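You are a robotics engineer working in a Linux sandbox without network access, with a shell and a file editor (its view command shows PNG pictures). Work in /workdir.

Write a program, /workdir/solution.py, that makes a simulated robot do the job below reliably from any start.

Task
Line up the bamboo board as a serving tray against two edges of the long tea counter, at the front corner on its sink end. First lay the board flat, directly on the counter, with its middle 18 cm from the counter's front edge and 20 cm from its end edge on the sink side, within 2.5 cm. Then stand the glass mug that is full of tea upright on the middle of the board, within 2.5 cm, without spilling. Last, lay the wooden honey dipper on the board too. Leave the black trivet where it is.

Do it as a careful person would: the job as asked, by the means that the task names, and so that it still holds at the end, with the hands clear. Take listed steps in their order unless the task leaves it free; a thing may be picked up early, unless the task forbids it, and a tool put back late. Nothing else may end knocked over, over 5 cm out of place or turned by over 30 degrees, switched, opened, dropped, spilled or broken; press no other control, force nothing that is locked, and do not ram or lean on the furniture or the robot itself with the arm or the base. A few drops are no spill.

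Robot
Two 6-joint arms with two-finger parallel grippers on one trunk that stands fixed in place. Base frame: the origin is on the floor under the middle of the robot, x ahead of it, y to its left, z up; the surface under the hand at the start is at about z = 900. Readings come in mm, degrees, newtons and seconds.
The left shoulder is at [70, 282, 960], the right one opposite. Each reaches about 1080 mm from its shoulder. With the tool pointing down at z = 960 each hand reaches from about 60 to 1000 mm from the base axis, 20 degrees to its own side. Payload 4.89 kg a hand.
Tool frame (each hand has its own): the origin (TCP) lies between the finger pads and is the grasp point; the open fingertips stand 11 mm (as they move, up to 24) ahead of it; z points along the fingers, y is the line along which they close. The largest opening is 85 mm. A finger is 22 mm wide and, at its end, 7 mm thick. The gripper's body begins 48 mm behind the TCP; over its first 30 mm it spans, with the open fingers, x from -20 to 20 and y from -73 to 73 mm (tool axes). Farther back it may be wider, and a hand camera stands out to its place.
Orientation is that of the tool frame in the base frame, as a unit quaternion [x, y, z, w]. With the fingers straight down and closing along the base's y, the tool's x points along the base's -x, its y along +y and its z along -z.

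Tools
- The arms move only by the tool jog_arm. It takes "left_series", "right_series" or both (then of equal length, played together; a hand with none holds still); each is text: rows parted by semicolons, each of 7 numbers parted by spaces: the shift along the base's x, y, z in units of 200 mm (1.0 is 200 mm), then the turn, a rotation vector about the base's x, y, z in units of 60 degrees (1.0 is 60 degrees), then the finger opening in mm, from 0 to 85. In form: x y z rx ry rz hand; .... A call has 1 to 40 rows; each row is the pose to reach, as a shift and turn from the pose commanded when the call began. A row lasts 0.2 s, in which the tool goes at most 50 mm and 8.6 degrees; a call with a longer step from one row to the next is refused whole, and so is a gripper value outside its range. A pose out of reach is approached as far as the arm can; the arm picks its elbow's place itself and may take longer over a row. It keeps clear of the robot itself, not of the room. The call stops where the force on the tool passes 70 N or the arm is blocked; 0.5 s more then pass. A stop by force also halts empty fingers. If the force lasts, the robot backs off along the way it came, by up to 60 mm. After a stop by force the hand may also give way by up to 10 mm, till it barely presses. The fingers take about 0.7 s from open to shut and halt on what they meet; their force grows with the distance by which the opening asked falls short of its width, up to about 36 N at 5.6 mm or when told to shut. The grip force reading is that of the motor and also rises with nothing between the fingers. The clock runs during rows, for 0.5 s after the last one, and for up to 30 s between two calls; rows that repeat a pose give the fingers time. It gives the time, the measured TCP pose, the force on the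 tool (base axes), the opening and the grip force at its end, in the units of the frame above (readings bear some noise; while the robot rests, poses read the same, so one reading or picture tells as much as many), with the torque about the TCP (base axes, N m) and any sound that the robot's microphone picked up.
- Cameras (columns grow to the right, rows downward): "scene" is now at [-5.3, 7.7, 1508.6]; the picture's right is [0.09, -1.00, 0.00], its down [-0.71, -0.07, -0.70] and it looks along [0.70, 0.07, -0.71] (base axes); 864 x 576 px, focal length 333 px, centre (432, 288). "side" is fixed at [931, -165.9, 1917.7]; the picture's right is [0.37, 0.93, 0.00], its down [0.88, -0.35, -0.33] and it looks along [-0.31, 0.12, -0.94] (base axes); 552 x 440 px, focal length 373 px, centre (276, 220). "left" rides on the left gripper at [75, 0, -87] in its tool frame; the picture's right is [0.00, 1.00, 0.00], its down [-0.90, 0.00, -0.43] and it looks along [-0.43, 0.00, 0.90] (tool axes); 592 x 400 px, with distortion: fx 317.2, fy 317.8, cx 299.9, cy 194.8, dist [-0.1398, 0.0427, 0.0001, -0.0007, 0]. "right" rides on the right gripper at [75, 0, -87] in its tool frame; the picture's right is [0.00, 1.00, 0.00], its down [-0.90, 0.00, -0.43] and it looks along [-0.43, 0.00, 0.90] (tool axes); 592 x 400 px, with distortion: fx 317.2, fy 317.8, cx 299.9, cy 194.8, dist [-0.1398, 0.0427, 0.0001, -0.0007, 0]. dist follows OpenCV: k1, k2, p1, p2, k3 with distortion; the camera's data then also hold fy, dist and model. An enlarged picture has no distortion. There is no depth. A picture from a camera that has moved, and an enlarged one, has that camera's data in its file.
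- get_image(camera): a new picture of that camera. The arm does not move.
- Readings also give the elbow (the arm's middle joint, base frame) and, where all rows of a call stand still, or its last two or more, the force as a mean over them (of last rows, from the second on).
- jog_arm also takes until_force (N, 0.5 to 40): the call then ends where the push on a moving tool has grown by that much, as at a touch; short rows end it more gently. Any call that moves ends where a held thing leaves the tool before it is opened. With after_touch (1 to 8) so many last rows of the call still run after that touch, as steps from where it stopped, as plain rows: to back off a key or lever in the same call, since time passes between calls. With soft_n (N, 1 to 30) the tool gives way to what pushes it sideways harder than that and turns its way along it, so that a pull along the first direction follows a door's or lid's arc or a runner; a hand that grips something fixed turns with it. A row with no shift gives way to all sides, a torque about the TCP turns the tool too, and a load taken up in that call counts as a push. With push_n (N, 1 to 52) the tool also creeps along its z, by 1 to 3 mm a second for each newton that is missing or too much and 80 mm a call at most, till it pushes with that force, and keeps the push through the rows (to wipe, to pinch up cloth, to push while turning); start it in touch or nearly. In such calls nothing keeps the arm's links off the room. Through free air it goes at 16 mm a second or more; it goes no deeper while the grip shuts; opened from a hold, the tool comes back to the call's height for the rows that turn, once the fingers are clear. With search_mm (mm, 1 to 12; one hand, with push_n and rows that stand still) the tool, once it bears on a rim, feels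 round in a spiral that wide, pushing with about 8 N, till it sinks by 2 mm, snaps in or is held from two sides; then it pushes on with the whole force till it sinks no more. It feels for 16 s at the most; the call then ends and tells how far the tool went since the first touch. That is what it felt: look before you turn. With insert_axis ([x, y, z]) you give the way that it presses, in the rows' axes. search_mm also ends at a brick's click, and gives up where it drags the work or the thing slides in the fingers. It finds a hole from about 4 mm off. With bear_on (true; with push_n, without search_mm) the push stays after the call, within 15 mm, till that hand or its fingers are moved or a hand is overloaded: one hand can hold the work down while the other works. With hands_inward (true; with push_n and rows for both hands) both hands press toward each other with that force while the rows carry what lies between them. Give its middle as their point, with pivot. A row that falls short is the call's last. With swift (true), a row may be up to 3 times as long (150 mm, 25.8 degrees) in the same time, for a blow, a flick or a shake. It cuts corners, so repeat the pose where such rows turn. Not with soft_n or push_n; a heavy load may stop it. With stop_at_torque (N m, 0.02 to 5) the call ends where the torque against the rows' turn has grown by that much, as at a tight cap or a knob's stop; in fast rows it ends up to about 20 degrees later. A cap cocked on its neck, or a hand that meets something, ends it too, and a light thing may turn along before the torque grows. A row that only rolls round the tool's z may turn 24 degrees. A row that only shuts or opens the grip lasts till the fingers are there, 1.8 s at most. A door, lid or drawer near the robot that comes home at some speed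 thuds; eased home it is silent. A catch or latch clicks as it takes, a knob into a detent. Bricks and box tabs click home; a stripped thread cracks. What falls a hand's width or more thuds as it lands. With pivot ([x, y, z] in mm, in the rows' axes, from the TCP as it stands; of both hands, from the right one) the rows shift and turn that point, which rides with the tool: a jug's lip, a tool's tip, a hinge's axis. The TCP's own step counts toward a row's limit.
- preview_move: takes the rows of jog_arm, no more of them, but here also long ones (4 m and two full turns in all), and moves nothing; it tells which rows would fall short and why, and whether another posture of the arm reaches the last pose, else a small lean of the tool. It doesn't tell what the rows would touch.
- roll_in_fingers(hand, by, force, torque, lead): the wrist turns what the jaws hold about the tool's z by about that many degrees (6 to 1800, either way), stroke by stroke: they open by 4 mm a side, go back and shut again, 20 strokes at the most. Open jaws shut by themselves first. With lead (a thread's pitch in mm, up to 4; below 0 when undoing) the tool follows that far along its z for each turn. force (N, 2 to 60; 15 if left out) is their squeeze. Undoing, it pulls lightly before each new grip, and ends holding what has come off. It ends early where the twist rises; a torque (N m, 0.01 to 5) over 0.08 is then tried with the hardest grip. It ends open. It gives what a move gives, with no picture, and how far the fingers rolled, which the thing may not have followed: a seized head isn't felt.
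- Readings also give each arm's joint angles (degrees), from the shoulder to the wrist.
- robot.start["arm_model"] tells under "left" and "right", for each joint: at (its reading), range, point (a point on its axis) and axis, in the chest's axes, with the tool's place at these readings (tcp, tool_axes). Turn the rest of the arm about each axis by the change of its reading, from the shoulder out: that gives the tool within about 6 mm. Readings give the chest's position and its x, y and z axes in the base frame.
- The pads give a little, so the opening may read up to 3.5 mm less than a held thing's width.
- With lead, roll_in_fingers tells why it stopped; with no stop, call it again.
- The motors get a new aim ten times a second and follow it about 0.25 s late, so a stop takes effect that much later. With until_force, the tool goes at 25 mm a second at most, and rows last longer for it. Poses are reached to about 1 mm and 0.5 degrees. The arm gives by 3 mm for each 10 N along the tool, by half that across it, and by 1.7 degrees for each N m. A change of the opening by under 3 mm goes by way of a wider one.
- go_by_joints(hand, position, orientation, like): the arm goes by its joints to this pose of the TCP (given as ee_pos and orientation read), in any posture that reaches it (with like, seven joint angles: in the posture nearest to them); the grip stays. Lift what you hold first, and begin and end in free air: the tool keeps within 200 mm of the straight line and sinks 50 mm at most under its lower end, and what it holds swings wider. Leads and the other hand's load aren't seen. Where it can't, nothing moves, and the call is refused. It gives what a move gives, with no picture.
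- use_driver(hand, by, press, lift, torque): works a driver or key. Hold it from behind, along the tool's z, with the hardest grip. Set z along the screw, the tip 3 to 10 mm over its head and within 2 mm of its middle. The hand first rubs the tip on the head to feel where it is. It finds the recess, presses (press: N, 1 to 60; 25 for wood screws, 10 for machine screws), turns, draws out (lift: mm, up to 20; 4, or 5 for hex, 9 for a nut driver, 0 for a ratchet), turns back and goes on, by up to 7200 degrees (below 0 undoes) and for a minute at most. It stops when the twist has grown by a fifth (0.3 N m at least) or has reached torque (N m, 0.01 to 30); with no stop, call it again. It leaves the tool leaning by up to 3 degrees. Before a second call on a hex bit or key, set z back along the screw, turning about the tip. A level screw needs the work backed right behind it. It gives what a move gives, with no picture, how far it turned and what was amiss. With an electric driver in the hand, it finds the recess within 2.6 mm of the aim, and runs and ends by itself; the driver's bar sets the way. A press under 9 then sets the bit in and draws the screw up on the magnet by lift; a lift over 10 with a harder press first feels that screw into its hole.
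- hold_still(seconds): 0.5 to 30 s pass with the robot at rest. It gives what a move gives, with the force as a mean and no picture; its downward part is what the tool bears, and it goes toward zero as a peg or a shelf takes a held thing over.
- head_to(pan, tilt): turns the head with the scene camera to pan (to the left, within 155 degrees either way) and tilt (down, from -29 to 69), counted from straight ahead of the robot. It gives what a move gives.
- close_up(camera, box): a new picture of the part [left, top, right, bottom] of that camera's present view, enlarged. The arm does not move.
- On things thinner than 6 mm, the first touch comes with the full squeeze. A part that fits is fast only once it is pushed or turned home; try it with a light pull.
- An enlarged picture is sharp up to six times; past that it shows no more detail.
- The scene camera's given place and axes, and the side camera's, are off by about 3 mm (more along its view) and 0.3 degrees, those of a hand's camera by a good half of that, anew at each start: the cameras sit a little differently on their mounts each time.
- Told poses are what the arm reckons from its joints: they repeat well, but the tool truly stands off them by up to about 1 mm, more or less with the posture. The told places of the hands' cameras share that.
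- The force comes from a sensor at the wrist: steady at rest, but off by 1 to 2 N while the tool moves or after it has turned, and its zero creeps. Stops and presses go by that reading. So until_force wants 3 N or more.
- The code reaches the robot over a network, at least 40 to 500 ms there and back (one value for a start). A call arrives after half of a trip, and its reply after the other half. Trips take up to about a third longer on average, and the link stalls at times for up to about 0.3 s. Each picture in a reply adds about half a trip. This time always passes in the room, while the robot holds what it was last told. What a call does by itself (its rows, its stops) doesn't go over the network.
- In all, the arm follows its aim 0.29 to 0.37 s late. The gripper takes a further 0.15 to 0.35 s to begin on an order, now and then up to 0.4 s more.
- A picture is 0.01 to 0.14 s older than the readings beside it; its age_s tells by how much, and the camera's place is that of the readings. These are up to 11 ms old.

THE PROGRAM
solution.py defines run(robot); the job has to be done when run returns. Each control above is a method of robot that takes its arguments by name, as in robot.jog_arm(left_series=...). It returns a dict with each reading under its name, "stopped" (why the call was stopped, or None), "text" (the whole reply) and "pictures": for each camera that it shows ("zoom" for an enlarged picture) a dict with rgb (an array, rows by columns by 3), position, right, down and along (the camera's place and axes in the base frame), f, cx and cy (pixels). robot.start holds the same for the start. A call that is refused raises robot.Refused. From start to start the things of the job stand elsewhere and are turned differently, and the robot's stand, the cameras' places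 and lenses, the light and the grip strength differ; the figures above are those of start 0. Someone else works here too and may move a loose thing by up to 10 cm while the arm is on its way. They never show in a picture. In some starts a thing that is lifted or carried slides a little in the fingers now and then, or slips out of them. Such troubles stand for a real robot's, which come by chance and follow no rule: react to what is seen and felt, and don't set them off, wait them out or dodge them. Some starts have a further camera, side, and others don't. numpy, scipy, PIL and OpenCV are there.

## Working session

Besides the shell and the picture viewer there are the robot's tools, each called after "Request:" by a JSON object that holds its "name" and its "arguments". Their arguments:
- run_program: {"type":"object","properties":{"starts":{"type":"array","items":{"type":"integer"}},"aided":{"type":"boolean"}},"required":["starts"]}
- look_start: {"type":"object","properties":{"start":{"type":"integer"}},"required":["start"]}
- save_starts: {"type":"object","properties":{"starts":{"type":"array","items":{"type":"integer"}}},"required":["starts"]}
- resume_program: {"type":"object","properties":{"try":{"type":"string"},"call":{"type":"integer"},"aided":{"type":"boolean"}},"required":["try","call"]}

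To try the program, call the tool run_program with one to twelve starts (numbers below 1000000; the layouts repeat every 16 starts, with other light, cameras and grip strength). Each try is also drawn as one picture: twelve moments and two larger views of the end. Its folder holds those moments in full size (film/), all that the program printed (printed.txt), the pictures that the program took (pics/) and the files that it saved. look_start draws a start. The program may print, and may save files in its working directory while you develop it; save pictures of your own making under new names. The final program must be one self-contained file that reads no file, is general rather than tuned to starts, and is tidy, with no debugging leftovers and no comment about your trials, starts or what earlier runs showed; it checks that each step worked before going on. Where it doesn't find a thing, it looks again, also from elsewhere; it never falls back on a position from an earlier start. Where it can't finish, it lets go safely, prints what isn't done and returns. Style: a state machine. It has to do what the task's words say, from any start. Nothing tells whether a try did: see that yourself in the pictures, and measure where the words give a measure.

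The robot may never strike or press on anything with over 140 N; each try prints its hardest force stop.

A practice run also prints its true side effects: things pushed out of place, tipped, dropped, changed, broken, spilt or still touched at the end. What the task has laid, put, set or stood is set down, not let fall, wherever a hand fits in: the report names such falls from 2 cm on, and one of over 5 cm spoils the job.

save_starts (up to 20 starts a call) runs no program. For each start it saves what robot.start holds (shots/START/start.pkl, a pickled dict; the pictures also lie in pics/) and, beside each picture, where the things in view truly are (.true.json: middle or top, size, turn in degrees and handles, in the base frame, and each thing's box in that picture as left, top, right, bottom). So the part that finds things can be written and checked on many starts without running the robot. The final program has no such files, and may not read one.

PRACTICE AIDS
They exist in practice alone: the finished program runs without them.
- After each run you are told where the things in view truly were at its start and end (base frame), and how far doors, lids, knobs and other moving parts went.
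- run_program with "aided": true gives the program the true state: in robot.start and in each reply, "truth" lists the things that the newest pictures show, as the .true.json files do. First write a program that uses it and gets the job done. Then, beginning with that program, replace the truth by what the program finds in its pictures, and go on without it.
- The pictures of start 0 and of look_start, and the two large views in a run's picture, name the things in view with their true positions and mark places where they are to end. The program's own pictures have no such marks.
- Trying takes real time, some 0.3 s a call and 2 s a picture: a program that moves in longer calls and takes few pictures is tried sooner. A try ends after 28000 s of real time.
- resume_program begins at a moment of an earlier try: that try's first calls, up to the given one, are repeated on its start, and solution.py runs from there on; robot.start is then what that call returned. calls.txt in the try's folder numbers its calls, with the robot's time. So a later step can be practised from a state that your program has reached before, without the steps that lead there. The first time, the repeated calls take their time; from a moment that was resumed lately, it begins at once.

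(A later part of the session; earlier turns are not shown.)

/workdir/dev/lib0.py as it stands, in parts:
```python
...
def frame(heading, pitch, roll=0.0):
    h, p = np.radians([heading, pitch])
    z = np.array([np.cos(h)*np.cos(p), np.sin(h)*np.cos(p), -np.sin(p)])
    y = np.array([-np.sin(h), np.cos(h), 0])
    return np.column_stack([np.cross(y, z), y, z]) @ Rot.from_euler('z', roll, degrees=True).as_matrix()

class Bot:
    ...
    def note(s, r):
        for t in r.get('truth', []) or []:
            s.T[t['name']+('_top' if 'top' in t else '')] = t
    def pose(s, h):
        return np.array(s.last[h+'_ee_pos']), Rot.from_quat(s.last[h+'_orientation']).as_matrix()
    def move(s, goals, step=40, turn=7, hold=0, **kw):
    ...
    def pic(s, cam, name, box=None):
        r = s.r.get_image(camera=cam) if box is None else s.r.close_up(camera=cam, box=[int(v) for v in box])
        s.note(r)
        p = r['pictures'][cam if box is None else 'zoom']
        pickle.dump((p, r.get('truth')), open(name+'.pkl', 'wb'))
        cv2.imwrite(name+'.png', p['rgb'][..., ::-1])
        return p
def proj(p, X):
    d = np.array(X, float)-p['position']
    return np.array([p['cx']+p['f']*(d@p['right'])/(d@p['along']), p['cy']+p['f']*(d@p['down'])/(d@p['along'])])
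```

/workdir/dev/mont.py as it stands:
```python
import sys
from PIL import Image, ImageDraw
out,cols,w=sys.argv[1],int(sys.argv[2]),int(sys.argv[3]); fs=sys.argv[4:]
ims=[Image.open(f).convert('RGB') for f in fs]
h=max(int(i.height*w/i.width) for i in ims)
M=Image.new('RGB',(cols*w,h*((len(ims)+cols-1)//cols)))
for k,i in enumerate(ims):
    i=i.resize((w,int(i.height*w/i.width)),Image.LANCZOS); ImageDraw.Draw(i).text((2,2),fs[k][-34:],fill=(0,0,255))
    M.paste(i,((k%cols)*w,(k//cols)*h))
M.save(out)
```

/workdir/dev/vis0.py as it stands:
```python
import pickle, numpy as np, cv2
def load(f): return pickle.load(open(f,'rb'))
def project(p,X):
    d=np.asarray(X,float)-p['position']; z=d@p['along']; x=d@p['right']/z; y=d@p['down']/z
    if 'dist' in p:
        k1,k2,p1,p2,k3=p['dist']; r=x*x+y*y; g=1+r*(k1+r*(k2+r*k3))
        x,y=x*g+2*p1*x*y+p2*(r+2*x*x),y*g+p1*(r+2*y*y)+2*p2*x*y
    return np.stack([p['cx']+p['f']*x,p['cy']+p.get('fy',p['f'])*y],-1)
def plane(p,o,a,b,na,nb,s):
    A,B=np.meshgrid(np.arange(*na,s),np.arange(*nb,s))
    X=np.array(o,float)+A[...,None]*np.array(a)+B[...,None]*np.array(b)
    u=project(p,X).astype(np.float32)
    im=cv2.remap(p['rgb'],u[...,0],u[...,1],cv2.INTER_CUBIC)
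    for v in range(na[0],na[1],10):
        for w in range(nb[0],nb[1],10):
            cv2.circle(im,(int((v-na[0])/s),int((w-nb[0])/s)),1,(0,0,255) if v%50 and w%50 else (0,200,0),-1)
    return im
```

View /workdir/pics/a.png

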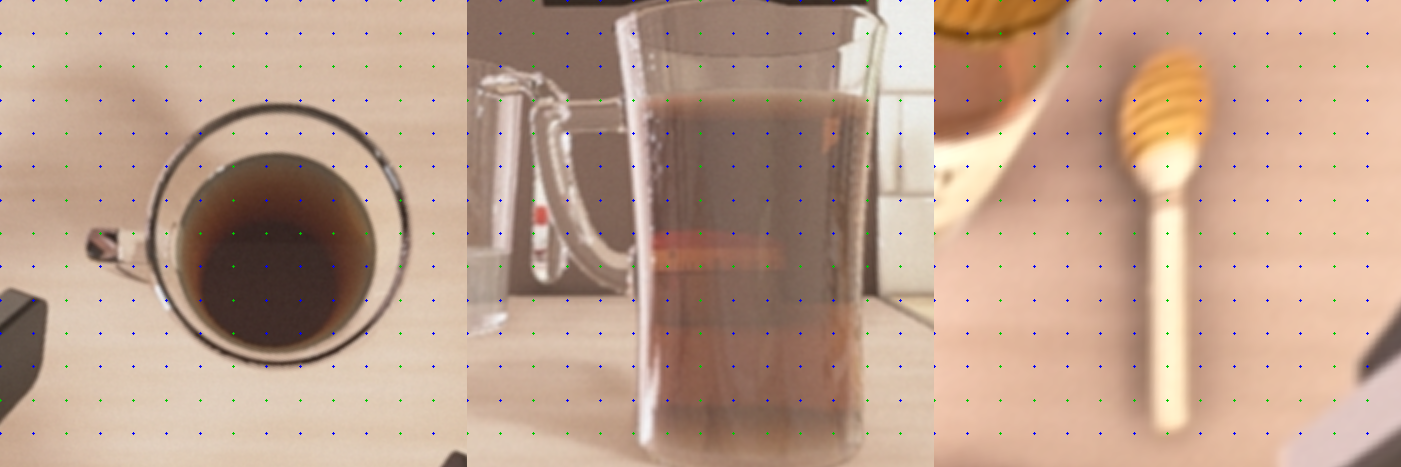

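```bash
cd /workdir; cat dev/lib0.py > solution.py; cat >> solution.py <<'E'
def tr(b, *names, cam='scene'):
    r = b.r.get_image(camera=cam); b.note(r)
    for t in r['truth']:
        if 'centre' in t and any(n in t['name'] for n in names): print('   TRUTH', t['name'], t['centre'], t.get('yaw'), t.get('tilt'), t.get('size'))
def run(robot):
    b = Bot(robot)
    ct = np.array(b.T['tea counter_top']['top']); goal = ct+[-200, -750, 0]
    bd = np.array(b.T['bamboo board']['centre']); bd[2] = 900
    RL, RR = frame(0, 90, 90), frame(0, 90, -90)
    def both(c, w, z, **kw):
        return b.move({'left': (c+[0, w, z], RL, 85), 'right': (c+[0, -w, z], RR, 85)}, **kw)
    both(bd, 140, 180, hold=2); tr(b, 'board', 'trivet')
    bd = np.array(b.T['bamboo board']['centre']); bd[2] = 900
    both(bd, 135, 70, hold=2); tr(b, 'board', 'trivet')
    both(bd, 135, 31, step=15, hold=2)
    for w in (123, 121, 119, 117): both(bd, w, 31, step=4, hold=2)
    both(bd, 117, 45, step=4, hold=2)
    both(bd, 117, 60, step=6, hold=2); tr(b, 'board', 'trivet')
    both((bd+goal)/2, 117, 60, step=15, hold=2); tr(b, 'board', 'trivet')
    both(goal, 117, 60, step=15, hold=2); tr(b, 'board', 'trivet')
    b.pic('left', 'l_carry')
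    both(goal, 117, 22, step=8, hold=2)
    r = both(goal, 117, 8, step=2, until_force=5); print(r['text'][:300]); tr(b, 'board')
    both(goal, 135, 14, step=4)
    both(goal, 135, 200); tr(b, 'board', 'mug')
    def mug():
        t = b.T['glass mug']; a = np.radians(t['yaw'])
        m = np.array(t['centre'])-12*np.array([np.cos(a), np.sin(a), 0]); m[2] = 900
        return m, t['yaw']
    m, yaw = mug()
    hd = np.clip(10, yaw-42, yaw+42)
    R = frame(hd, 32); d = frame(hd, 0)[:, 2]
    b.move({'left': ([450, 450, 1200], frame(0, 90), 85), 'right': (m-110*d+[0, 0, 220], R, 85)}, hold=3); tr(b, 'mug', cam='right')
    m, yaw = mug()
    b.move({'right': (m-100*d+[0, 0, 74], R, 85)}, hold=2); tr(b, 'mug', cam='right')
    b.pic('right', 'r_pre', [100, 0, 500, 270])
    b.move({'right': (m-4*d+[0, 0, 74], R, 85)}, step=5, until_force=5, hold=2); tr(b, 'mug', cam='right')
    b.move({'right': (None, None, 0)}, hold=5); tr(b, 'mug', cam='right')
    u = proj(robot.start['pictures']['side'], m); b.pic('side', 'side_grip', [u[0]-70, u[1]-70, u[0]+70, u[1]+50])
    u = proj(robot.start['pictures']['scene'], m+[0,0,70]); b.pic('scene', 'scene_grip', [u[0]-70, u[1]-50, u[0]+70, u[1]+50])
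    b.move({'right': (m-4*d+[0, 0, 110], R, 0)}, step=6, hold=2); tr(b, 'mug', cam='right')
    R = frame(20, 32); d = frame(20, 0)[:, 2]
    b.move({'right': (goal-4*d+[0, 0, 110], R, 0)}, step=15, turn=3, hold=2); tr(b, 'mug', cam='right')
    b.move({'right': (goal-4*d+[0, 0, 80], R, 0)}, step=2, until_force=6); tr(b, 'mug', cam='right')
    b.move({'right': (None, None, 85)}, hold=3)
    b.move({'right': (b.cmd['right'][0]-80*d, None, 85)}, step=10); tr(b, 'mug', cam='right')
    b.move({'right': (b.cmd['right'][0]+[0, 0, 180], None, 85)})
    b.move({'right': ([430, -520, 1200], frame(0, 90), 85)}); tr(b, 'mug', 'board', 'dipper')
    def dip():
        t = b.T['honey dipper']; a = np.radians(t['yaw'])
        m = np.array(t['centre'])-2*np.array([np.cos(a), np.sin(a), 0]); m[2] = 900
        return m, frame((t['yaw']+90) % 180-90, 90)
    p, R = dip()
    b.move({'left': (p+[0, 0, 200], R, 35)}, hold=2); tr(b, 'dipper', cam='left')
    p, R = dip()
    b.move({'left': (p+[0, 0, 70], R, 35)}, hold=2); tr(b, 'dipper', cam='left')
    b.pic('left', 'l_dip')
    b.move({'left': (p+[0, 0, 15], R, 35)}, step=3, until_force=5)
    b.move({'left': (b.cmd['left'][0]+[0, 0, 4], R, 35)}); z = b.cmd['left'][0][2]-900
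    b.move({'left': (None, None, 0)}, hold=4); tr(b, 'dipper', cam='left')
    b.move({'left': (p+[0, 0, 90], R, 0)}, step=15); tr(b, 'dipper', cam='left')
    b.pic('left', 'l_dip_held')
    R = frame(0, 90)
    b.move({'left': (goal+[-75, 200, 90], R, 0)}, step=25)
    b.move({'left': (goal+[-75, 72, 60], R, 0)}, step=15); tr(b, 'dipper', cam='left')
    b.move({'left': (goal+[-75, 72, 30], R, 0)}, step=2, until_force=4)
    b.move({'left': (None, None, 28)}, hold=3)
    u = proj(robot.start['pictures']['scene'], goal+[0,0,70]); b.pic('scene', 'scene_put', [u[0]-120, u[1]-80, u[0]+120, u[1]+80])
    b.move({'left': (goal+[-75, 72, 250], R, 28)}, step=20)
    b.move({'left': ([450, 450, 1200], frame(0, 90), 85)}); tr(b, 'dipper', 'mug', 'board')
E
```

```text
(no output)
```

Request:
{"name": "run_program", "arguments": {"starts": [5], "aided": true}}

```text
start 5: the program ran to its end; ended at 101 s after 67 calls; force stops 0; side effects: none; picture: runs/003_start5/film.png
truly, at the start (base frame, mm): bamboo board middle [610.0, 300.0, 925.0], turned -90.0 degrees; tea counter top [830.0, 600.0, 900.0], turned -90.0 degrees; glass mug middle [926.0, -181.0, 961.0], turned 46.0 degrees; bamboo board top [610.0, 300.0, 933.0], turned -93.0 degrees; honey dipper middle [875.0, 99.0, 908.0], turned -154.0 degrees
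truly, at the end (base frame, mm): bamboo board middle [630.0, -150.0, 907.0], turned -90.0 degrees; tea counter top [830.0, 600.0, 900.0], turned -90.0 degrees; glass mug middle [637.0, -139.0, 976.0], turned 56.0 degrees; bamboo board top [630.0, -150.0, 915.0], turned -93.0 degrees; honey dipper middle [554.0, -80.0, 923.0], turned -179.0 degrees; trivet middle [610.0, 300.0, 909.0], turned -90.0 degrees; tea strainer middle [550.0, 800.0, 924.0], turned -90.0 degrees
truly, parts that move: top drawer unit drawer slides from 0 (shut) to 475 (open) mm: 0 at the start, 0 to 0 on the way, 0 at the end; tea cupboard drawer slides from 0 (shut) to 475 (open) mm: 0 at the start, 0 to 0 on the way, 0 at the end; second drawer unit drawer slides from 0 (shut) to 475 (open) mm: 0 at the start, 0 to 0 on the way, 0 at the end; dial turns from 0 (shut) to 355 (open) degrees: 0 at the start, 0 to 0 on the way, 0 at the end
0 4 [108.0, 22.0, 22.0]
 t=77.8 left [876.1, 100.7, 923.8] err [-0.7  0.8  8.8] [ 0.  -0.1 -0.2] F [0.2, -0.2, 0.0] M [0.05, 0.0, 0.01] op 34.9 0.0 [12.6, 61.5, 0.0, 28.1, 89.7, 90.0, 38.4] stopped in row 19 (left hand): the force on the tool changed by as much as was asked; the commanded pose now lies on the row's line, as far along as the tool got
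 t=78.7 left [876.0, 100.7, 928.1] err [-0.1  0.   0.3] [ 0.1 -0.2  0.2] F [0.5, -0.3, -1.3] M [0.05, 0.05, -0.01] op 34.9 0.0 [12.6, 61.5, 0.0, 27.5, 89.2, 90.0, 38.9] None
 t=81.0 left [875.9, 100.7, 928.2] err [-0.2  0.   0.4] [-0.1  0.6  0.2] F [1.2, 0.7, 0.9] M [-0.14, 0.21, -0.01] op 9.2 38.7 [12.5, 62.2, 0.0, 26.0, 87.8, 89.8, 38.8] None
   TRUTH honey dipper [874.0, 100.0, 908.0] -154.0 4 [108.0, 22.0, 22.0]
 t=82.9 left [877.1, 99.3, 989.8] err [ 0.3 -0.6 -0.2] [-0.1  0.3  0.3] F [-0.3, 0.1, -1.2] M [-0.02, -0.06, -0.02] op 9.2 38.8 [12.6, 67.2, 0.0, 6.9, 73.7, 89.9, 38.9] None
   TRUTH honey dipper [876.0, 99.0, 970.0] -154.0 4 [108.0, 22.0, 22.0]
 t=86.6 left [554.5, 50.2, 989.3] err [-0.5  0.2 -0.7] [-0.2  0.   0.3] F [1.0, 0.3, -0.8] M [-0.03, 0.17, 0.0] op 9.2 38.7 [24.2, 18.3, 0.0, 91.4, 109.8, 89.8, 24.6] None
 t=89.1 left [555.2, -78.5, 959.4] err [ 0.2 -0.5 -0.6] [-0.2  0.   0.5] F [0.5, 0.0, -0.9] M [0.01, 0.08, 0.01] op 9.2 38.9 [34.1, 30.8, 0.0, 77.7, 108.5, 89.8, 34.6] None
   TRUTH honey dipper [554.0, -79.0, 940.0] -180.0 4 [108.0, 22.0, 22.0]
 t=91.9 left [555.1, -78.4, 943.3] err [ 0.1 -0.4 13.3] [-0.2  0.1  0.5] F [0.9, 1.0, 0.5] M [-0.11, 0.16, -0.02] op 9.2 38.6 [34.1, 31.5, 0.0, 79.0, 110.6, 89.8, 34.6] stopped in row 11 (left hand): the force on the tool changed by as much as was asked; the commanded pose now lies on the row's line, as far along as the tool got
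 t=94.2 left [555.1, -78.4, 943.3] err [0. 0. 0.] [0. 0. 0.] F [0.8, 0.6, 0.0] M [-0.08, 0.11, -0.01] op 27.6 0.0 [34.1, 31.5, 0.0, 79.0, 110.5, 89.8, 34.6] None
 t=97.3 left [554.5, -78.0, 1149.5] err [-0.5  0.  -0.5] [0.3 0.1 0. ] F [1.1, 0.1, -1.0] M [-0.02, 0.15, -0.02] op 27.6 0.1 [34.3, 28.4, 0.0, 53.0, 81.2, 90.2, 34.2] None
 t=100.8 left [450.0, 450.2, 1199.7] err [ 0.   0.2 -0.3] [ 0.1  0.1 -0.1] F [-0.5, 0.2, -0.9] M [-0.01, -0.09, -0.02] op 84.8 0.0 [-24.4, -16.0, 0.0, 95.3, 79.2, 90.1, -24.5] None
   TRUTH bamboo board [630.0, -150.0, 907.0] -90.0 0 [220.0, 300.0, 15.0]
   TRUTH glass mug [637.0, -139.0, 976.0] 56.0 0 [104.0, 80.0, 121.0]
   TRUTH honey dipper [554.0, -80.0, 923.0] -179.0 14 [108.0, 22.0, 22.0]
```

```bash
cd /workdir; head -72 runs/003_start5/printed.txt | sed -E 's/ \[[^]]*\] None//; s/, /,/g' | cut -c1-200; cd runs/003_start5;  python3 ../../dev/mont.py ../../pics/a.png 3 500 l_carry.png r_pre.png side_grip.png scene_grip.png l_dip.png l_dip_held.png scene_put.png film/11*
```

```text
 t=3.8 left [610.3,439.6,1080.2] err [ 0.3 -0.4  0.2] [-0.2 -0.2  0.2] F [1.3,-0.3,0.9] M [0.06,0.23,0.02] op 85.3 0.0
 t=3.8 right [609.1,160.4,1080.0] err [-0.9  0.4  0. ] [-0.2  0.  -0.2] F [0.6,-3.3,-1.2] M [0.49,0.1,0.0] op 85.3 0.0
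   TRUTH bamboo board [610.0,300.0,925.0] -90.0 0 [220.0,300.0,15.0]
   TRUTH tea cupboard drawer None None
 t=5.6 left [610.4,434.7,969.9] err [ 0.4 -0.3 -0.1] [-0.2 -0.2  0.2] F [2.5,-0.7,1.4] M [0.12,0.41,0.02] op 85.3 0.1
 t=5.6 right [609.5,165.0,969.8] err [-0.5  0.  -0.2] [-0.2  0.  -0.2] F [1.2,-3.3,-1.5] M [0.51,0.17,0.01] op 85.3 0.0
   TRUTH bamboo board [610.0,300.0,925.0] -90.0 0 [220.0,300.0,15.0]
   TRUTH tea cupboard drawer None None
 t=7.5 left [610.3,434.5,931.0] err [ 0.3 -0.5  0. ] [-0.2 -0.2  0.2] F [1.5,0.4,1.4] M [-0.06,0.25,0.04] op 85.3 0.0
 t=7.5 right [610.2,165.1,931.3] err [0.2 0.1 0.3] [-0.2  0.  -0.2] F [1.1,-2.8,-1.8] M [0.41,0.18,0.03] op 85.3 0.0
 t=9.2 left [610.1,422.9,931.2] err [ 0.1 -0.1  0.2] [-0.2 -0.2  0.2] F [2.0,0.5,1.4] M [-0.04,0.34,0.02] op 85.3 0.0
 t=9.2 right [609.7,177.3,931.2] err [-0.3  0.3  0.2] [-0.2  0.  -0.2] F [0.2,-2.3,-2.1] M [0.35,0.04,0.01] op 85.3 0.1
 t=10.5 left [610.3,421.3,931.1] err [0.3 0.3 0.1] [-0.1 -0.1 -0. ] F [2.0,2.4,1.0] M [0.02,0.39,-0.08] op 85.3 0.0
 t=10.5 right [609.3,179.1,931.4] err [-0.7  0.1  0.4] [-0.2  0.  -0.2] F [0.2,-3.2,-1.7] M [0.43,0.03,0.02] op 85.3 0.1
 t=11.8 left [610.0,421.2,931.2] err [0.  2.2 0.2] [ 0.1 -0.1  0.2] F [3.6,7.5,0.5] M [0.03,0.37,0.05] op 85.3 0.0
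 t=11.8 right [610.1,179.0,931.5] err [ 0.1 -2.   0.5] [-0.2  0.1  0.2] F [-0.1,-9.5,-0.4] M [0.42,0.09,0.2] op 85.3 0.7
 t=13.1 left [610.0,421.2,931.2] err [0.  4.2 0.2] [ 0.2 -0.1  0.2] F [3.2,13.6,0.1] M [0.07,0.31,0.04] op 85.3 0.0
 t=13.1 right [610.1,179.0,931.5] err [ 0.1 -4.   0.5] [-0.3  0.2  0.2] F [-1.1,-16.0,0.8] M [0.43,0.12,0.23] op 85.3 1.0
 t=15.1 left [610.4,421.1,943.7] err [ 0.4  4.1 -1.3] [ 0.4 -0.1  0.2] F [2.9,14.4,-2.9] M [0.13,0.34,0.03] op 85.3 0.1
 t=15.1 right [610.5,179.1,942.5] err [ 0.5 -3.9 -2.5] [-0.5  0.2  0.2] F [-0.5,-17.6,-4.3] M [0.44,0.08,0.24] op 85.3 0.6
 t=16.8 left [610.1,420.9,958.7] err [ 0.1  3.9 -1.3] [ 0.2 -0.1  0.3] F [2.7,12.8,-2.9] M [0.15,0.26,0.07] op 85.3 0.1
 t=16.8 right [610.8,178.7,957.9] err [ 0.8 -4.3 -2.1] [-0.4  0.1  0.2] F [-0.3,-16.2,-4.5] M [0.45,0.16,0.27] op 85.3 0.3
   TRUTH bamboo board [611.0,299.0,953.0] -90.0 0 [220.0,300.0,15.0]
   TRUTH tea cupboard drawer None None
 t=21.2 left [620.6,196.1,957.8] err [ 0.6  4.1 -2.2] [0.2 0.1 0.1] F [2.6,13.3,-2.8] M [0.05,0.38,-0.02] op 84.8 0.0
 t=21.2 right [620.3,-45.9,957.8] err [ 0.3 -3.9 -2.2] [-0.6  0.1  0.1] F [1.0,-16.1,-5.2] M [0.42,0.21,0.18] op 84.8 0.1
   TRUTH bamboo board [620.0,75.0,951.0] -90.0 1 [220.0,300.0,15.0]
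   TRUTH trivet [610.0,300.0,909.0] -90.0 0 [170.0,170.0,18.0]
   TRUTH tea cupboard drawer None None
 t=25.6 left [630.7,-29.0,957.7] err [ 0.7  4.  -2.3] [ 0.2  0.1 -0. ] F [1.9,13.0,-2.7] M [-0.01,0.33,-0.09] op 85.3 0.1
 t=25.6 right [629.8,-271.1,958.7] err [-0.2 -4.1 -1.3] [-0.6  0.1  0. ] F [0.7,-15.2,-5.0] M [0.32,0.11,0.17] op 84.8 0.1
   TRUTH bamboo board [630.0,-150.0,951.0] -90.0 1 [220.0,300.0,15.0]
   TRUTH tea cupboard drawer None None
   TRUTH trivet [610.0,300.0,909.0] -90.0 0 [170.0,170.0,18.0]
 t=28.0 left [630.9,-29.4,919.4] err [ 0.9  3.6 -2.6] [ 0.2  0.1 -0.2] F [1.3,13.5,-1.7] M [0.1,0.29,-0.15] op 85.3 0.2
 t=28.0 right [629.5,-271.0,920.9] err [-0.5 -4.  -1.1] [-0.5  0.2 -0.2] F [2.0,-16.6,-4.3] M [0.34,0.22,0.1] op 84.8 0.0
 t=29.7 left [630.8,-29.1,914.1] err [0.8 3.9 6.1] [ 0.2 -0.4 -0. ] F [0.0,1.5,0.4] M [-0.04,0.03,0.02] op 85.3 0.1 [27.7,36.0,0.0,76.2,112.5,90.4,-62.3] stopped in row 6 (right hand): the force on th
 t=29.7 right [629.9,-271.2,915.1] err [-0.1 -4.2  7.1] [-0.3 -0.2  0. ] F [-0.5,-1.2,-0.4] M [0.06,-0.05,0.01] op 85.3 0.1 [1.6,19.1,0.0,102.5,121.8,90.3,-88.4] stopped in row 6 (right hand): the for
time: 29.7
left_ee_pos: [630.8,-29.1,914.1]
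left_orientation: [0.707,0.707,0.004,0.001]
left_force: [0.0,1.5,0.4]
left_moment: [-0.04,0.03,0.02]
left_opening: 85.3
left_gripper_force: 0.1
left_joint angles: [27.7,36.0,0.0,76.2,112.5,90.4,-62.3]
left_elbow: [278.2,298.2,1303.9]
right
   TRUTH bamboo board [630.0,-150.0,907.0] -90.0 0 [220.0,300.0,15.0]
   TRUTH tea cupboard drawer None None
 t=31.3 left [630.3,-14.8,914.5] err [0.3 0.2 0.5] [ 0.1  0.1 -0. ] F [0.0,-0.3,-1.0] M [0.04,-0.01,0.0] op 85.3 0.1
 t=31.3 right [629.7,-284.7,913.4] err [-0.3  0.3 -0.6] [-0.3 -0.2  0. ] F [-1.1,0.0,0.5] M [0.0,-0.14,-0.02] op 85.3 0.0
 t=33.0 left [630.0,-14.7,1100.4] err [0.  0.3 0.4] [ 0.2  0.  -0. ] F [0.2,0.2,-0.5] M [0.0,0.01,-0.03] op 85.3 0.1
 t=33.0 right [629.4,-284.8,1099.9] err [-0.6  0.2 -0.1] [0.2 0.  0. ] F [0.0,-0.1,-0.5] M [0.02,0.02,-0.02] op 85.3 0.1
   TRUTH bamboo board [630.0,-150.0,907.0] -90.0 0 [220.0,300.0,15.0]
   TRUTH glass mug [926.0,-181.0,961.0] 46.0 0 [104.0,80.0,121.0]
   TRUTH tea cupboard drawer None None
 t=37.2 left [449.6,449.9,1200.0] err [-0.4 -0.1  0. ] [-0.1  0.  -0.1] F [-2.0,0.7,-1.4] M [-0.11,-0.32,-0.03] op 85.3 0.1
 t=37.2 right [809.4,-208.6,1119.9] err [ 0.1  0.1 -0.1] [-0.   0.1 -0. ] F [-0.8,-0.4,2.1] M [-0.06,0.21,-0.04] op 85.3 0.0
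   TRUTH glass mug [926.0,-181.0,961.0] 46.0 0 [104.0,80.0,121.0]
 t=39.2 right [819.5,-207.4,973.9] err [ 0.3 -0.4 -0.1] [-0.   0.1 -0. ] F [-0.3,-0.5,3.0] M [-0.05,0.36,-0.02] op 85.3 0.0
   TRUTH glass mug [926.0,-181.0,961.0] 46.0 0 [104.0,80.0,121.0]
 t=44.6 right [913.5,-190.7,973.8] err [-0.2 -0.4 -0.2] [-0.   0.1 -0. ] F [-0.3,-0.2,-1.3] M [0.03,-0.16,0.02] op 85.3 0.1
   TRUTH glass mug [926.0,-181.0,961.0] 46.0 0 [104.0,80.0,121.0]
 t=47.2 right [913.4,-190.8,973.9] err [-0.3 -0.5 -0.1] [-0.   0.1 -0. ] F [0.0,-0.4,-1.0] M [0.05,-0.14,0.03] op 70.4 38.5
   TRUTH glass mug [926.0,-181.0,961.0] 46.0 0 [104.0,80.0,121.0]
 t=49.9 right [913.7,-190.7,1009.7] err [-0.  -0.4 -0.3] [-0.1  0.2 -0.1] F [-0.8,-0.2,-6.1] M [0.03,-0.14,0.0] op 70.4 38.0
   TRUTH glass mug [927.0,-181.0,996.0] 46.0 0 [104.0,80.0,121.0]
 t=55.1 right [626.1,-151.0,1010.3] err [-0.1  0.4  0.3] [-0.1 -0.2 -0.2] F [0.0,-0.5,-5.2] M [0.01,0.06,0.05] op 70.4 37.9
   TRUTH glass mug [637.0,-139.0,997.0] 56.0 0 [104.0,80.0,121.0]
 t=58.4 right [626.0,-151.2,988.8] err [-0.2  0.2  8.8] [-0.1 -0.  -0.3] F [-0.8,0.1,-4.3] M [0.02,-0.03,0.0] op 70.4 38.0 [9.7,18.6,0.0,128.7,204.9,81.5,-5.5] stopped in row 14 (right hand): the forc
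   TRUTH glass mug [637.0,-139.0,976.0] 56.0 0 [104.0,80.0,121.0]
```

View /workdir/pics/a.png

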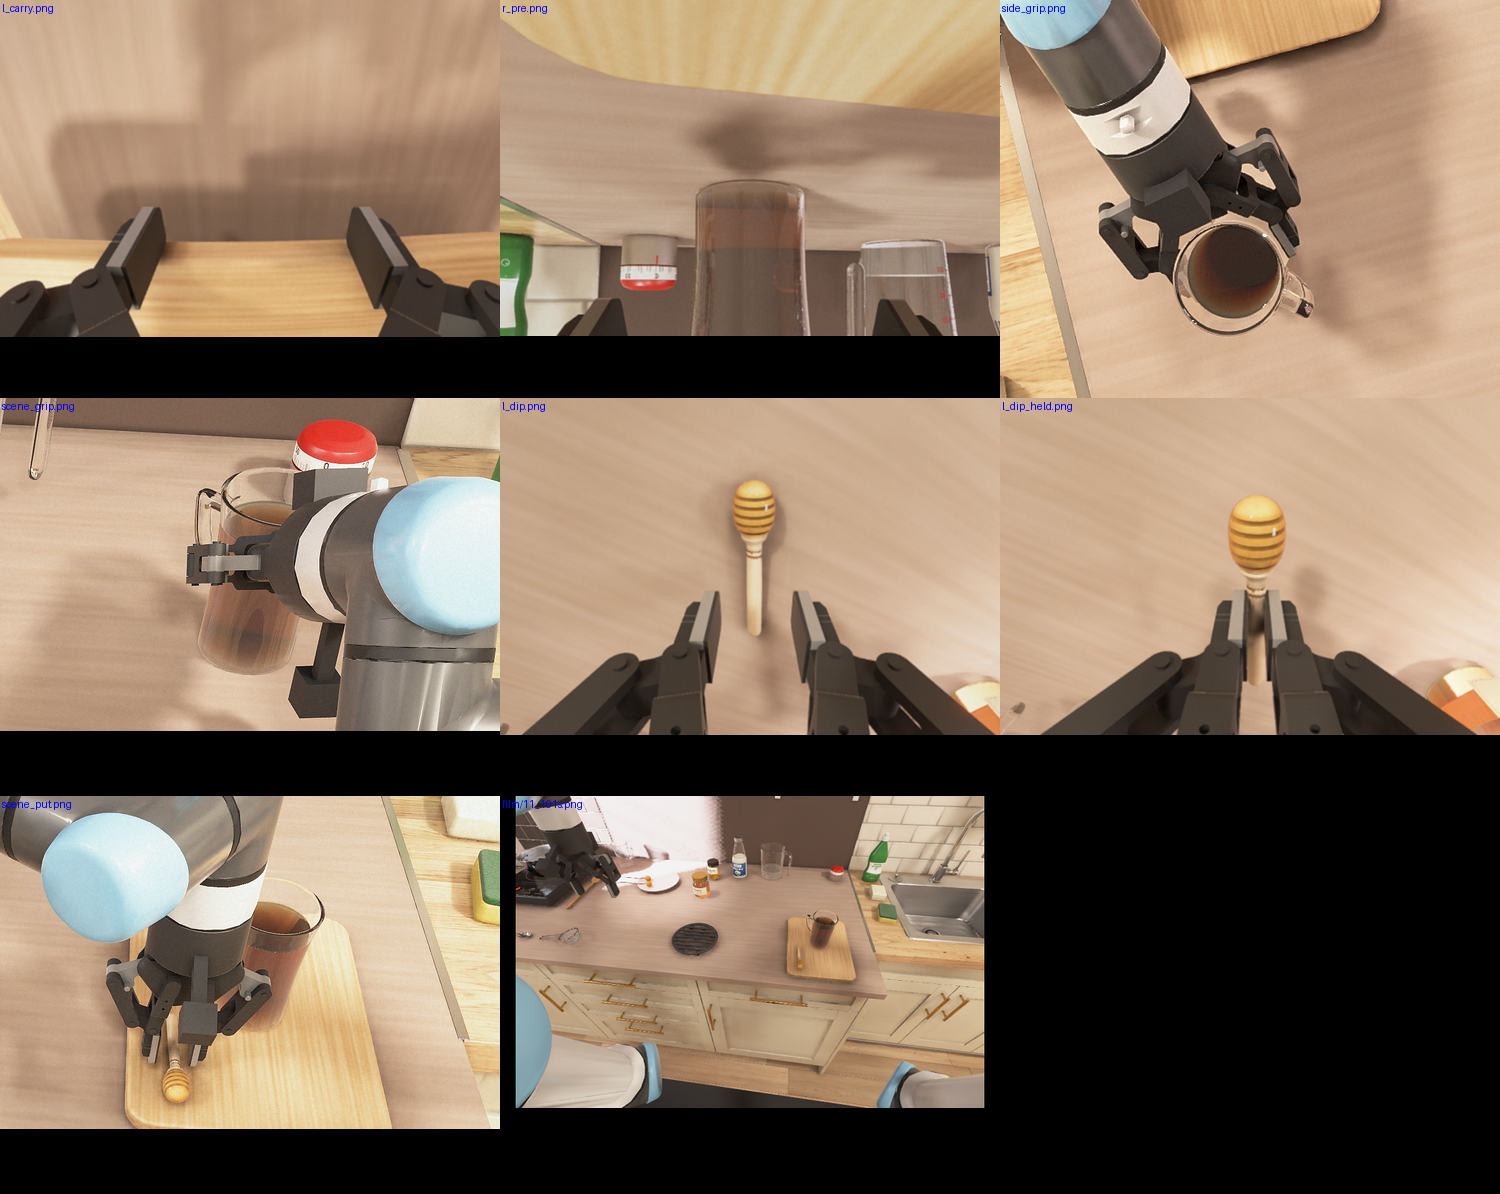

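```bash
cd /workdir; cat dev/lib0.py > solution.py; cat >> solution.py <<'E'
def tr(b, *names, cam='right'):
    r = b.r.get_image(camera=cam); b.note(r)
    for t in r['truth']:
        if 'centre' in t and any(n in t['name'] for n in names): print('## TRUTH', t['name'], t['centre'], t.get('yaw'), t.get('tilt'))
def run(robot):
    b = Bot(robot)
    b.move({'left': ([430, 520, 1200], frame(0, 90), 85), 'right': ([600, -100, 1330], frame(90, 20), 85)}, hold=5)
    robot.head_to(pan=-12, tilt=15)
    p = b.pic('scene', 's'); u = proj(p, [600, -200, 1360]); b.pic('scene', 'g_side', [u[0]-120, u[1]-80, u[0]+120, u[1]+80]); print('## G', b.pose('right'))
    b.move({'right': (None, frame(90, 20, 90), 30)}, hold=5)
    b.pic('scene', 'g_front', [u[0]-120, u[1]-80, u[0]+120, u[1]+80]); print('## G', b.pose('right'))
    b.move({'right': ([600, -300, 1200], frame(0, 60), 85)}, hold=5)
    def mug():
        t = b.T['glass mug']; a = np.radians(t['yaw'])
        m = np.array(t['centre'])-12*np.array([np.cos(a), np.sin(a), 0]); m[2] = 900
        return m, t['yaw']
    for i, (p, z, short, beta) in enumerate([(45, 88, 8, 0), (40, 82, 8, 0), (36, 78, 9, 0), (40, 82, 8, 20), (45, 90, 8, -30), (45, 92, 8, 40), (50, 100, 6, 45)]):
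        tr(b, 'mug'); m, yaw = mug()
        hd = (yaw+beta) % 360-180
        R = frame(hd, p); d = frame(hd, 0)[:, 2]
        print('## TEST', p, z, short, beta)
        b.move({'right': (m-110*d+[0, 0, z if i else 200], R, 85)}, hold=2)
        if not i: tr(b, 'mug'); m, yaw = mug()
        b.move({'right': (m-100*d+[0, 0, z], R, 85)}, hold=2)
        r = b.move({'right': (m-short*d+[0, 0, z], R, 85)}, step=5, until_force=5, hold=2); tr(b, 'mug')
        r = b.move({'right': (None, None, 0)}, hold=5); tr(b, 'mug'); print('## op', r['right_opening'], r['right_force'])
        r = b.move({'right': (m-short*d+[0, 0, z+25], R, 0)}, step=6, hold=8); tr(b, 'mug'); print('## op', r['right_opening'], r['right_force'])
        u = proj(robot.start['pictures']['side'], m+[0,0,100]); b.pic('side', 'side_grip%d' % i, [u[0]-50, u[1]-50, u[0]+50, u[1]+40])
        b.move({'right': (m-short*d+[0, 0, z-6], R, 0)}, step=2, until_force=6)
        b.move({'right': (None, None, 85)}, hold=3)
        b.move({'right': (m-110*d+[0, 0, z], None, 85)}, step=10)
    tr(b, 'mug')
E
```

```text
(no output)
```

Request:
{"name": "run_program", "arguments": {"starts": [4], "aided": true}}

```text
start 4: the program ran to its end; ended at 181 s after 100 calls; force stops 0; side effects: none; picture: runs/004_start4/film.png
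truly, at the start (base frame, mm): bamboo board middle [560.0, 200.0, 925.0], turned -90.0 degrees; tea counter top [780.0, 500.0, 900.0], turned -90.0 degrees; glass mug middle [848.0, -288.0, 961.0], turned 172.0 degrees; bamboo board top [560.0, 200.0, 933.0], turned -93.0 degrees; honey dipper middle [816.0, -125.0, 908.0], turned -31.0 degrees; gold jar lid middle [820.0, 155.0, 992.0], turned -102.0 degrees; honey jar middle [820.0, 155.0, 948.0], turned -102.0 degrees
truly, at the end (base frame, mm): bamboo board middle [560.0, 200.0, 925.0], turned -90.0 degrees; tea counter top [780.0, 500.0, 900.0], turned -90.0 degrees; glass mug middle [919.0, -265.0, 961.0], turned 162.0 degrees; bamboo board top [560.0, 200.0, 933.0], turned -93.0 degrees; honey dipper middle [816.0, -125.0, 908.0], turned -31.0 degrees; sponge middle [800.0, -540.0, 916.0]; block of dish soap middle [955.0, -540.0, 917.0], turned -6.0 degrees; dial middle [1090.0, -370.0, 948.0], turned to 0.0 degrees (shut 0.0, open 355.0); kitchen timer middle [1090.0, -370.0, 917.0], turned -110.0 degrees; measuring jug middle [1030.0, -165.0, 972.0], turned -115.0 degrees; tea strainer middle [500.0, 700.0, 924.0], turned -90.0 degrees; washing-up liquid middle [1100.0, -540.0, 1012.0], turned -85.0 degrees; glass milk bottle middle [1020.0, 10.0, 994.0], turned -100.0 degrees; lid middle [1020.0, 10.0, 1085.0], turned -100.0 degrees
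truly, parts that move: dial turns from 0 (shut) to 355 (open) degrees: 0 at the start, 0 to 0 on the way, 0 at the end
[-0.06, 0.13, 0.03] op 73.6 35.7 [-8.6, 33.8, 0.0, 88.3, 159.1, 62.4, -31.9] stopped in row 16 (right hand): the force on the tool changed by as much as was asked; the commanded pose now lies on the row's line, as far along as the tool got
 t=154.4 right [865.5, -292.5, 992.8] err [0. 0. 0.] [0. 0. 0.] F [0.4, 0.3, 0.9] M [-0.09, 0.12, 0.03] op 85.2 0.1 [-8.6, 33.9, 0.0, 88.3, 159.1, 62.4, -31.9] None
 t=157.3 right [779.7, -348.7, 992.1] err [ 0.  -0.3  0.1] [-0.  -0.   0.1] F [0.1, 0.0, 0.4] M [-0.03, 0.03, 0.03] op 85.2 0.1 [-15.5, 23.4, 0.0, 104.8, 161.9, 58.4, -38.4] None
## TRUTH glass mug [863.0, -284.0, 961.0] 176.0 0
## TEST 50 100 6 45
 t=159.0 right [791.4, -357.4, 1000.3] err [-0.6 -0.4  0.3] [ 0.3 -0.1  0.2] F [0.2, 0.2, 0.4] M [-0.08, 0.07, 0.01] op 85.2 0.0 [-16.4, 24.2, 0.0, 97.1, 145.6, 56.8, -50.2] None
 t=160.4 right [799.0, -350.6, 1000.4] err [-0.5 -0.2  0.4] [ 0.3 -0.1  0.2] F [-0.9, 0.0, 0.3] M [-0.05, -0.07, -0.04] op 85.2 0.0 [-15.6, 25.2, 0.0, 95.7, 145.7, 57.2, -49.3] None
 t=163.5 right [837.4, -317.6, 1000.1] err [-33.  -28.8   0.1] [ 0.4 -0.1  0.2] F [0.7, 0.0, 0.0] M [0.02, 0.09, 0.06] op 85.2 0.1 [-11.8, 30.1, 0.0, 88.6, 145.5, 58.8, -45.3] stopped in row 13 (right hand): the force on the tool changed by as much as was asked; the commanded pose now lies on the row's line, as far along as the tool got
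## TRUTH glass mug [872.0, -281.0, 961.0] 170.0 0
 t=166.4 right [836.7, -317.5, 1000.1] err [-0.7  0.1  0. ] [-0.  -0.1  0.1] F [1.0, 0.3, 0.0] M [-0.01, 0.12, 0.06] op 0.0 29.1 [-11.8, 30.1, 0.0, 88.6, 145.4, 58.7, -45.5] None
## TRUTH glass mug [887.0, -284.0, 961.0] 173.0 0
## op 0.0 [1.0, 0.3, 0.0]
 t=170.7 right [869.5, -289.4, 1024.7] err [-0.9 -0.6 -0.3] [-0.2  0.2 -0. ] F [-0.1, 0.8, -0.1] M [-0.1, 0.14, 0.0] op 0.0 28.9 [-8.7, 33.0, 0.0, 80.0, 141.2, 60.8, -42.1] None
## TRUTH glass mug [912.0, -268.0, 964.0] 163.0 5
## op 0.0 [-0.1, 0.8, -0.1]
 t=174.9 right [870.2, -288.3, 993.9] err [-0.2  0.5 -0.1] [-0.1  0.1 -0. ] F [0.0, -0.5, 0.4] M [0.04, 0.04, 0.05] op 0.0 28.7 [-8.7, 34.8, 0.0, 81.9, 145.1, 60.8, -42.0] None
 t=177.5 right [870.2, -288.3, 993.9] err [-0.2  0.5 -0.1] [-0.1  0.1 -0. ] F [-0.2, -0.3, -0.3] M [0.04, -0.04, 0.02] op 85.2 0.1 [-8.7, 34.8, 0.0, 81.9, 145.1, 60.8, -42.1] None
 t=180.5 right [791.7, -356.3, 1000.4] err [-0.3  0.7  0.4] [-0.1  0.1 -0. ] F [0.1, -0.1, 0.0] M [0.0, 0.03, 0.01] op 85.2 0.0 [-16.1, 24.2, 0.0, 96.9, 145.5, 57.5, -49.8] None
## TRUTH glass mug [919.0, -265.0, 961.0] 162.0 0
```

```bash
cd /workdir; D=$(ls -d runs/*_start4|tail -1); grep '##' $D/printed.txt | sed 's/## TRUTH glass mug//' | tr '\n' ' ' | sed 's/## TEST/\nTEST/g'; python3 - $D <<'E'
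import sys; sys.path.insert(0,'dev')
from vis0 import *
from lib0 import frame
D=sys.argv[1]+'/'
R=frame(90,20); R2=frame(90,20,90)
a=plane(load(D+'g_side.pkl')[0],[600,-100,1330],-R[:,2],R[:,0],(-40,320),(-110,120),.45)
b=plane(load(D+'g_front.pkl')[0],[600,-100,1330],-R[:,2],R[:,0],(-40,320),(-110,120),.45)
cv2.imwrite('pics/a.png',np.hstack([a,b])[...,::-1])
E
```

```text
## G (array([ 600. ,  -99.6, 1329.9]), array([[ 1.96901156e-03, -9.99998001e-01,  3.47825392e-04], ## G (array([ 600., -100., 1330.]), array([[-9.99996003e-01,  2.78396492e-03, -4.93639150e-04],  [848.0, -288.0, 961.0] 172.0 0 
TEST 45 88 8 0  [848.0, -288.0, 961.0] 172.0 0  [848.0, -288.0, 961.0] 172.0 0  [848.0, -288.0, 961.0] 172.0 0 ## op 73.6 [-0.1, -0.4, -0.2]  [848.0, -288.0, 985.0] 172.0 0 ## op 73.6 [0.4, -0.1, -5.2]  [848.0, -288.0, 961.0] 172.0 0 
TEST 40 82 8 0  [848.0, -288.0, 961.0] 172.0 0  [849.0, -288.0, 961.0] 173.0 0 ## op 72.4 [0.1, 0.1, 2.3]  [849.0, -288.0, 984.0] 173.0 0 ## op 72.4 [0.0, 0.6, -5.0]  [849.0, -288.0, 961.0] 173.0 0 
TEST 36 78 9 0  [858.0, -289.0, 961.0] 173.0 0  [858.0, -288.0, 961.0] 173.0 0 ## op 70.0 [-2.5, 0.8, 2.1]  [859.0, -289.0, 984.0] 173.0 0 ## op 70.0 [0.9, 0.0, -5.9]  [859.0, -288.0, 961.0] 173.0 0 
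TEST 40 82 8 20  [859.0, -288.0, 961.0] 173.0 0  [859.0, -287.0, 961.0] 173.0 0 ## op 72.4 [-0.1, -2.3, 2.4]  [860.0, -287.0, 985.0] 173.0 0 ## op 72.4 [0.0, -0.4, -5.3]  [859.0, -287.0, 961.0] 173.0 0 
TEST 45 90 8 -30  [859.0, -287.0, 961.0] 173.0 0  [859.0, -287.0, 961.0] 173.0 0 ## op 74.0 [-0.3, -0.4, 0.2]  [860.0, -287.0, 985.0] 173.0 0 ## op 74.0 [-0.4, -0.4, -5.4]  [860.0, -287.0, 961.0] 173.0 0 
TEST 45 92 8 40  [866.0, -287.0, 961.0] 170.0 0  [864.0, -284.0, 961.0] 172.0 0 ## op 73.6 [0.7, -0.4, 3.2]  [864.0, -284.0, 985.0] 172.0 0 ## op 73.6 [-0.4, 0.2, -5.5]  [863.0, -284.0, 961.0] 176.0 0 
TEST 50 100 6 45  [872.0, -281.0, 961.0] 170.0 0  [887.0, -284.0, 961.0] 173.0 0 ## op 0.0 [1.0, 0.3, 0.0]  [912.0, -268.0, 964.0] 163.0 5 ## op 0.0 [-0.1, 0.8, -0.1]  [919.0, -265.0, 961.0] 162.0 0 
```

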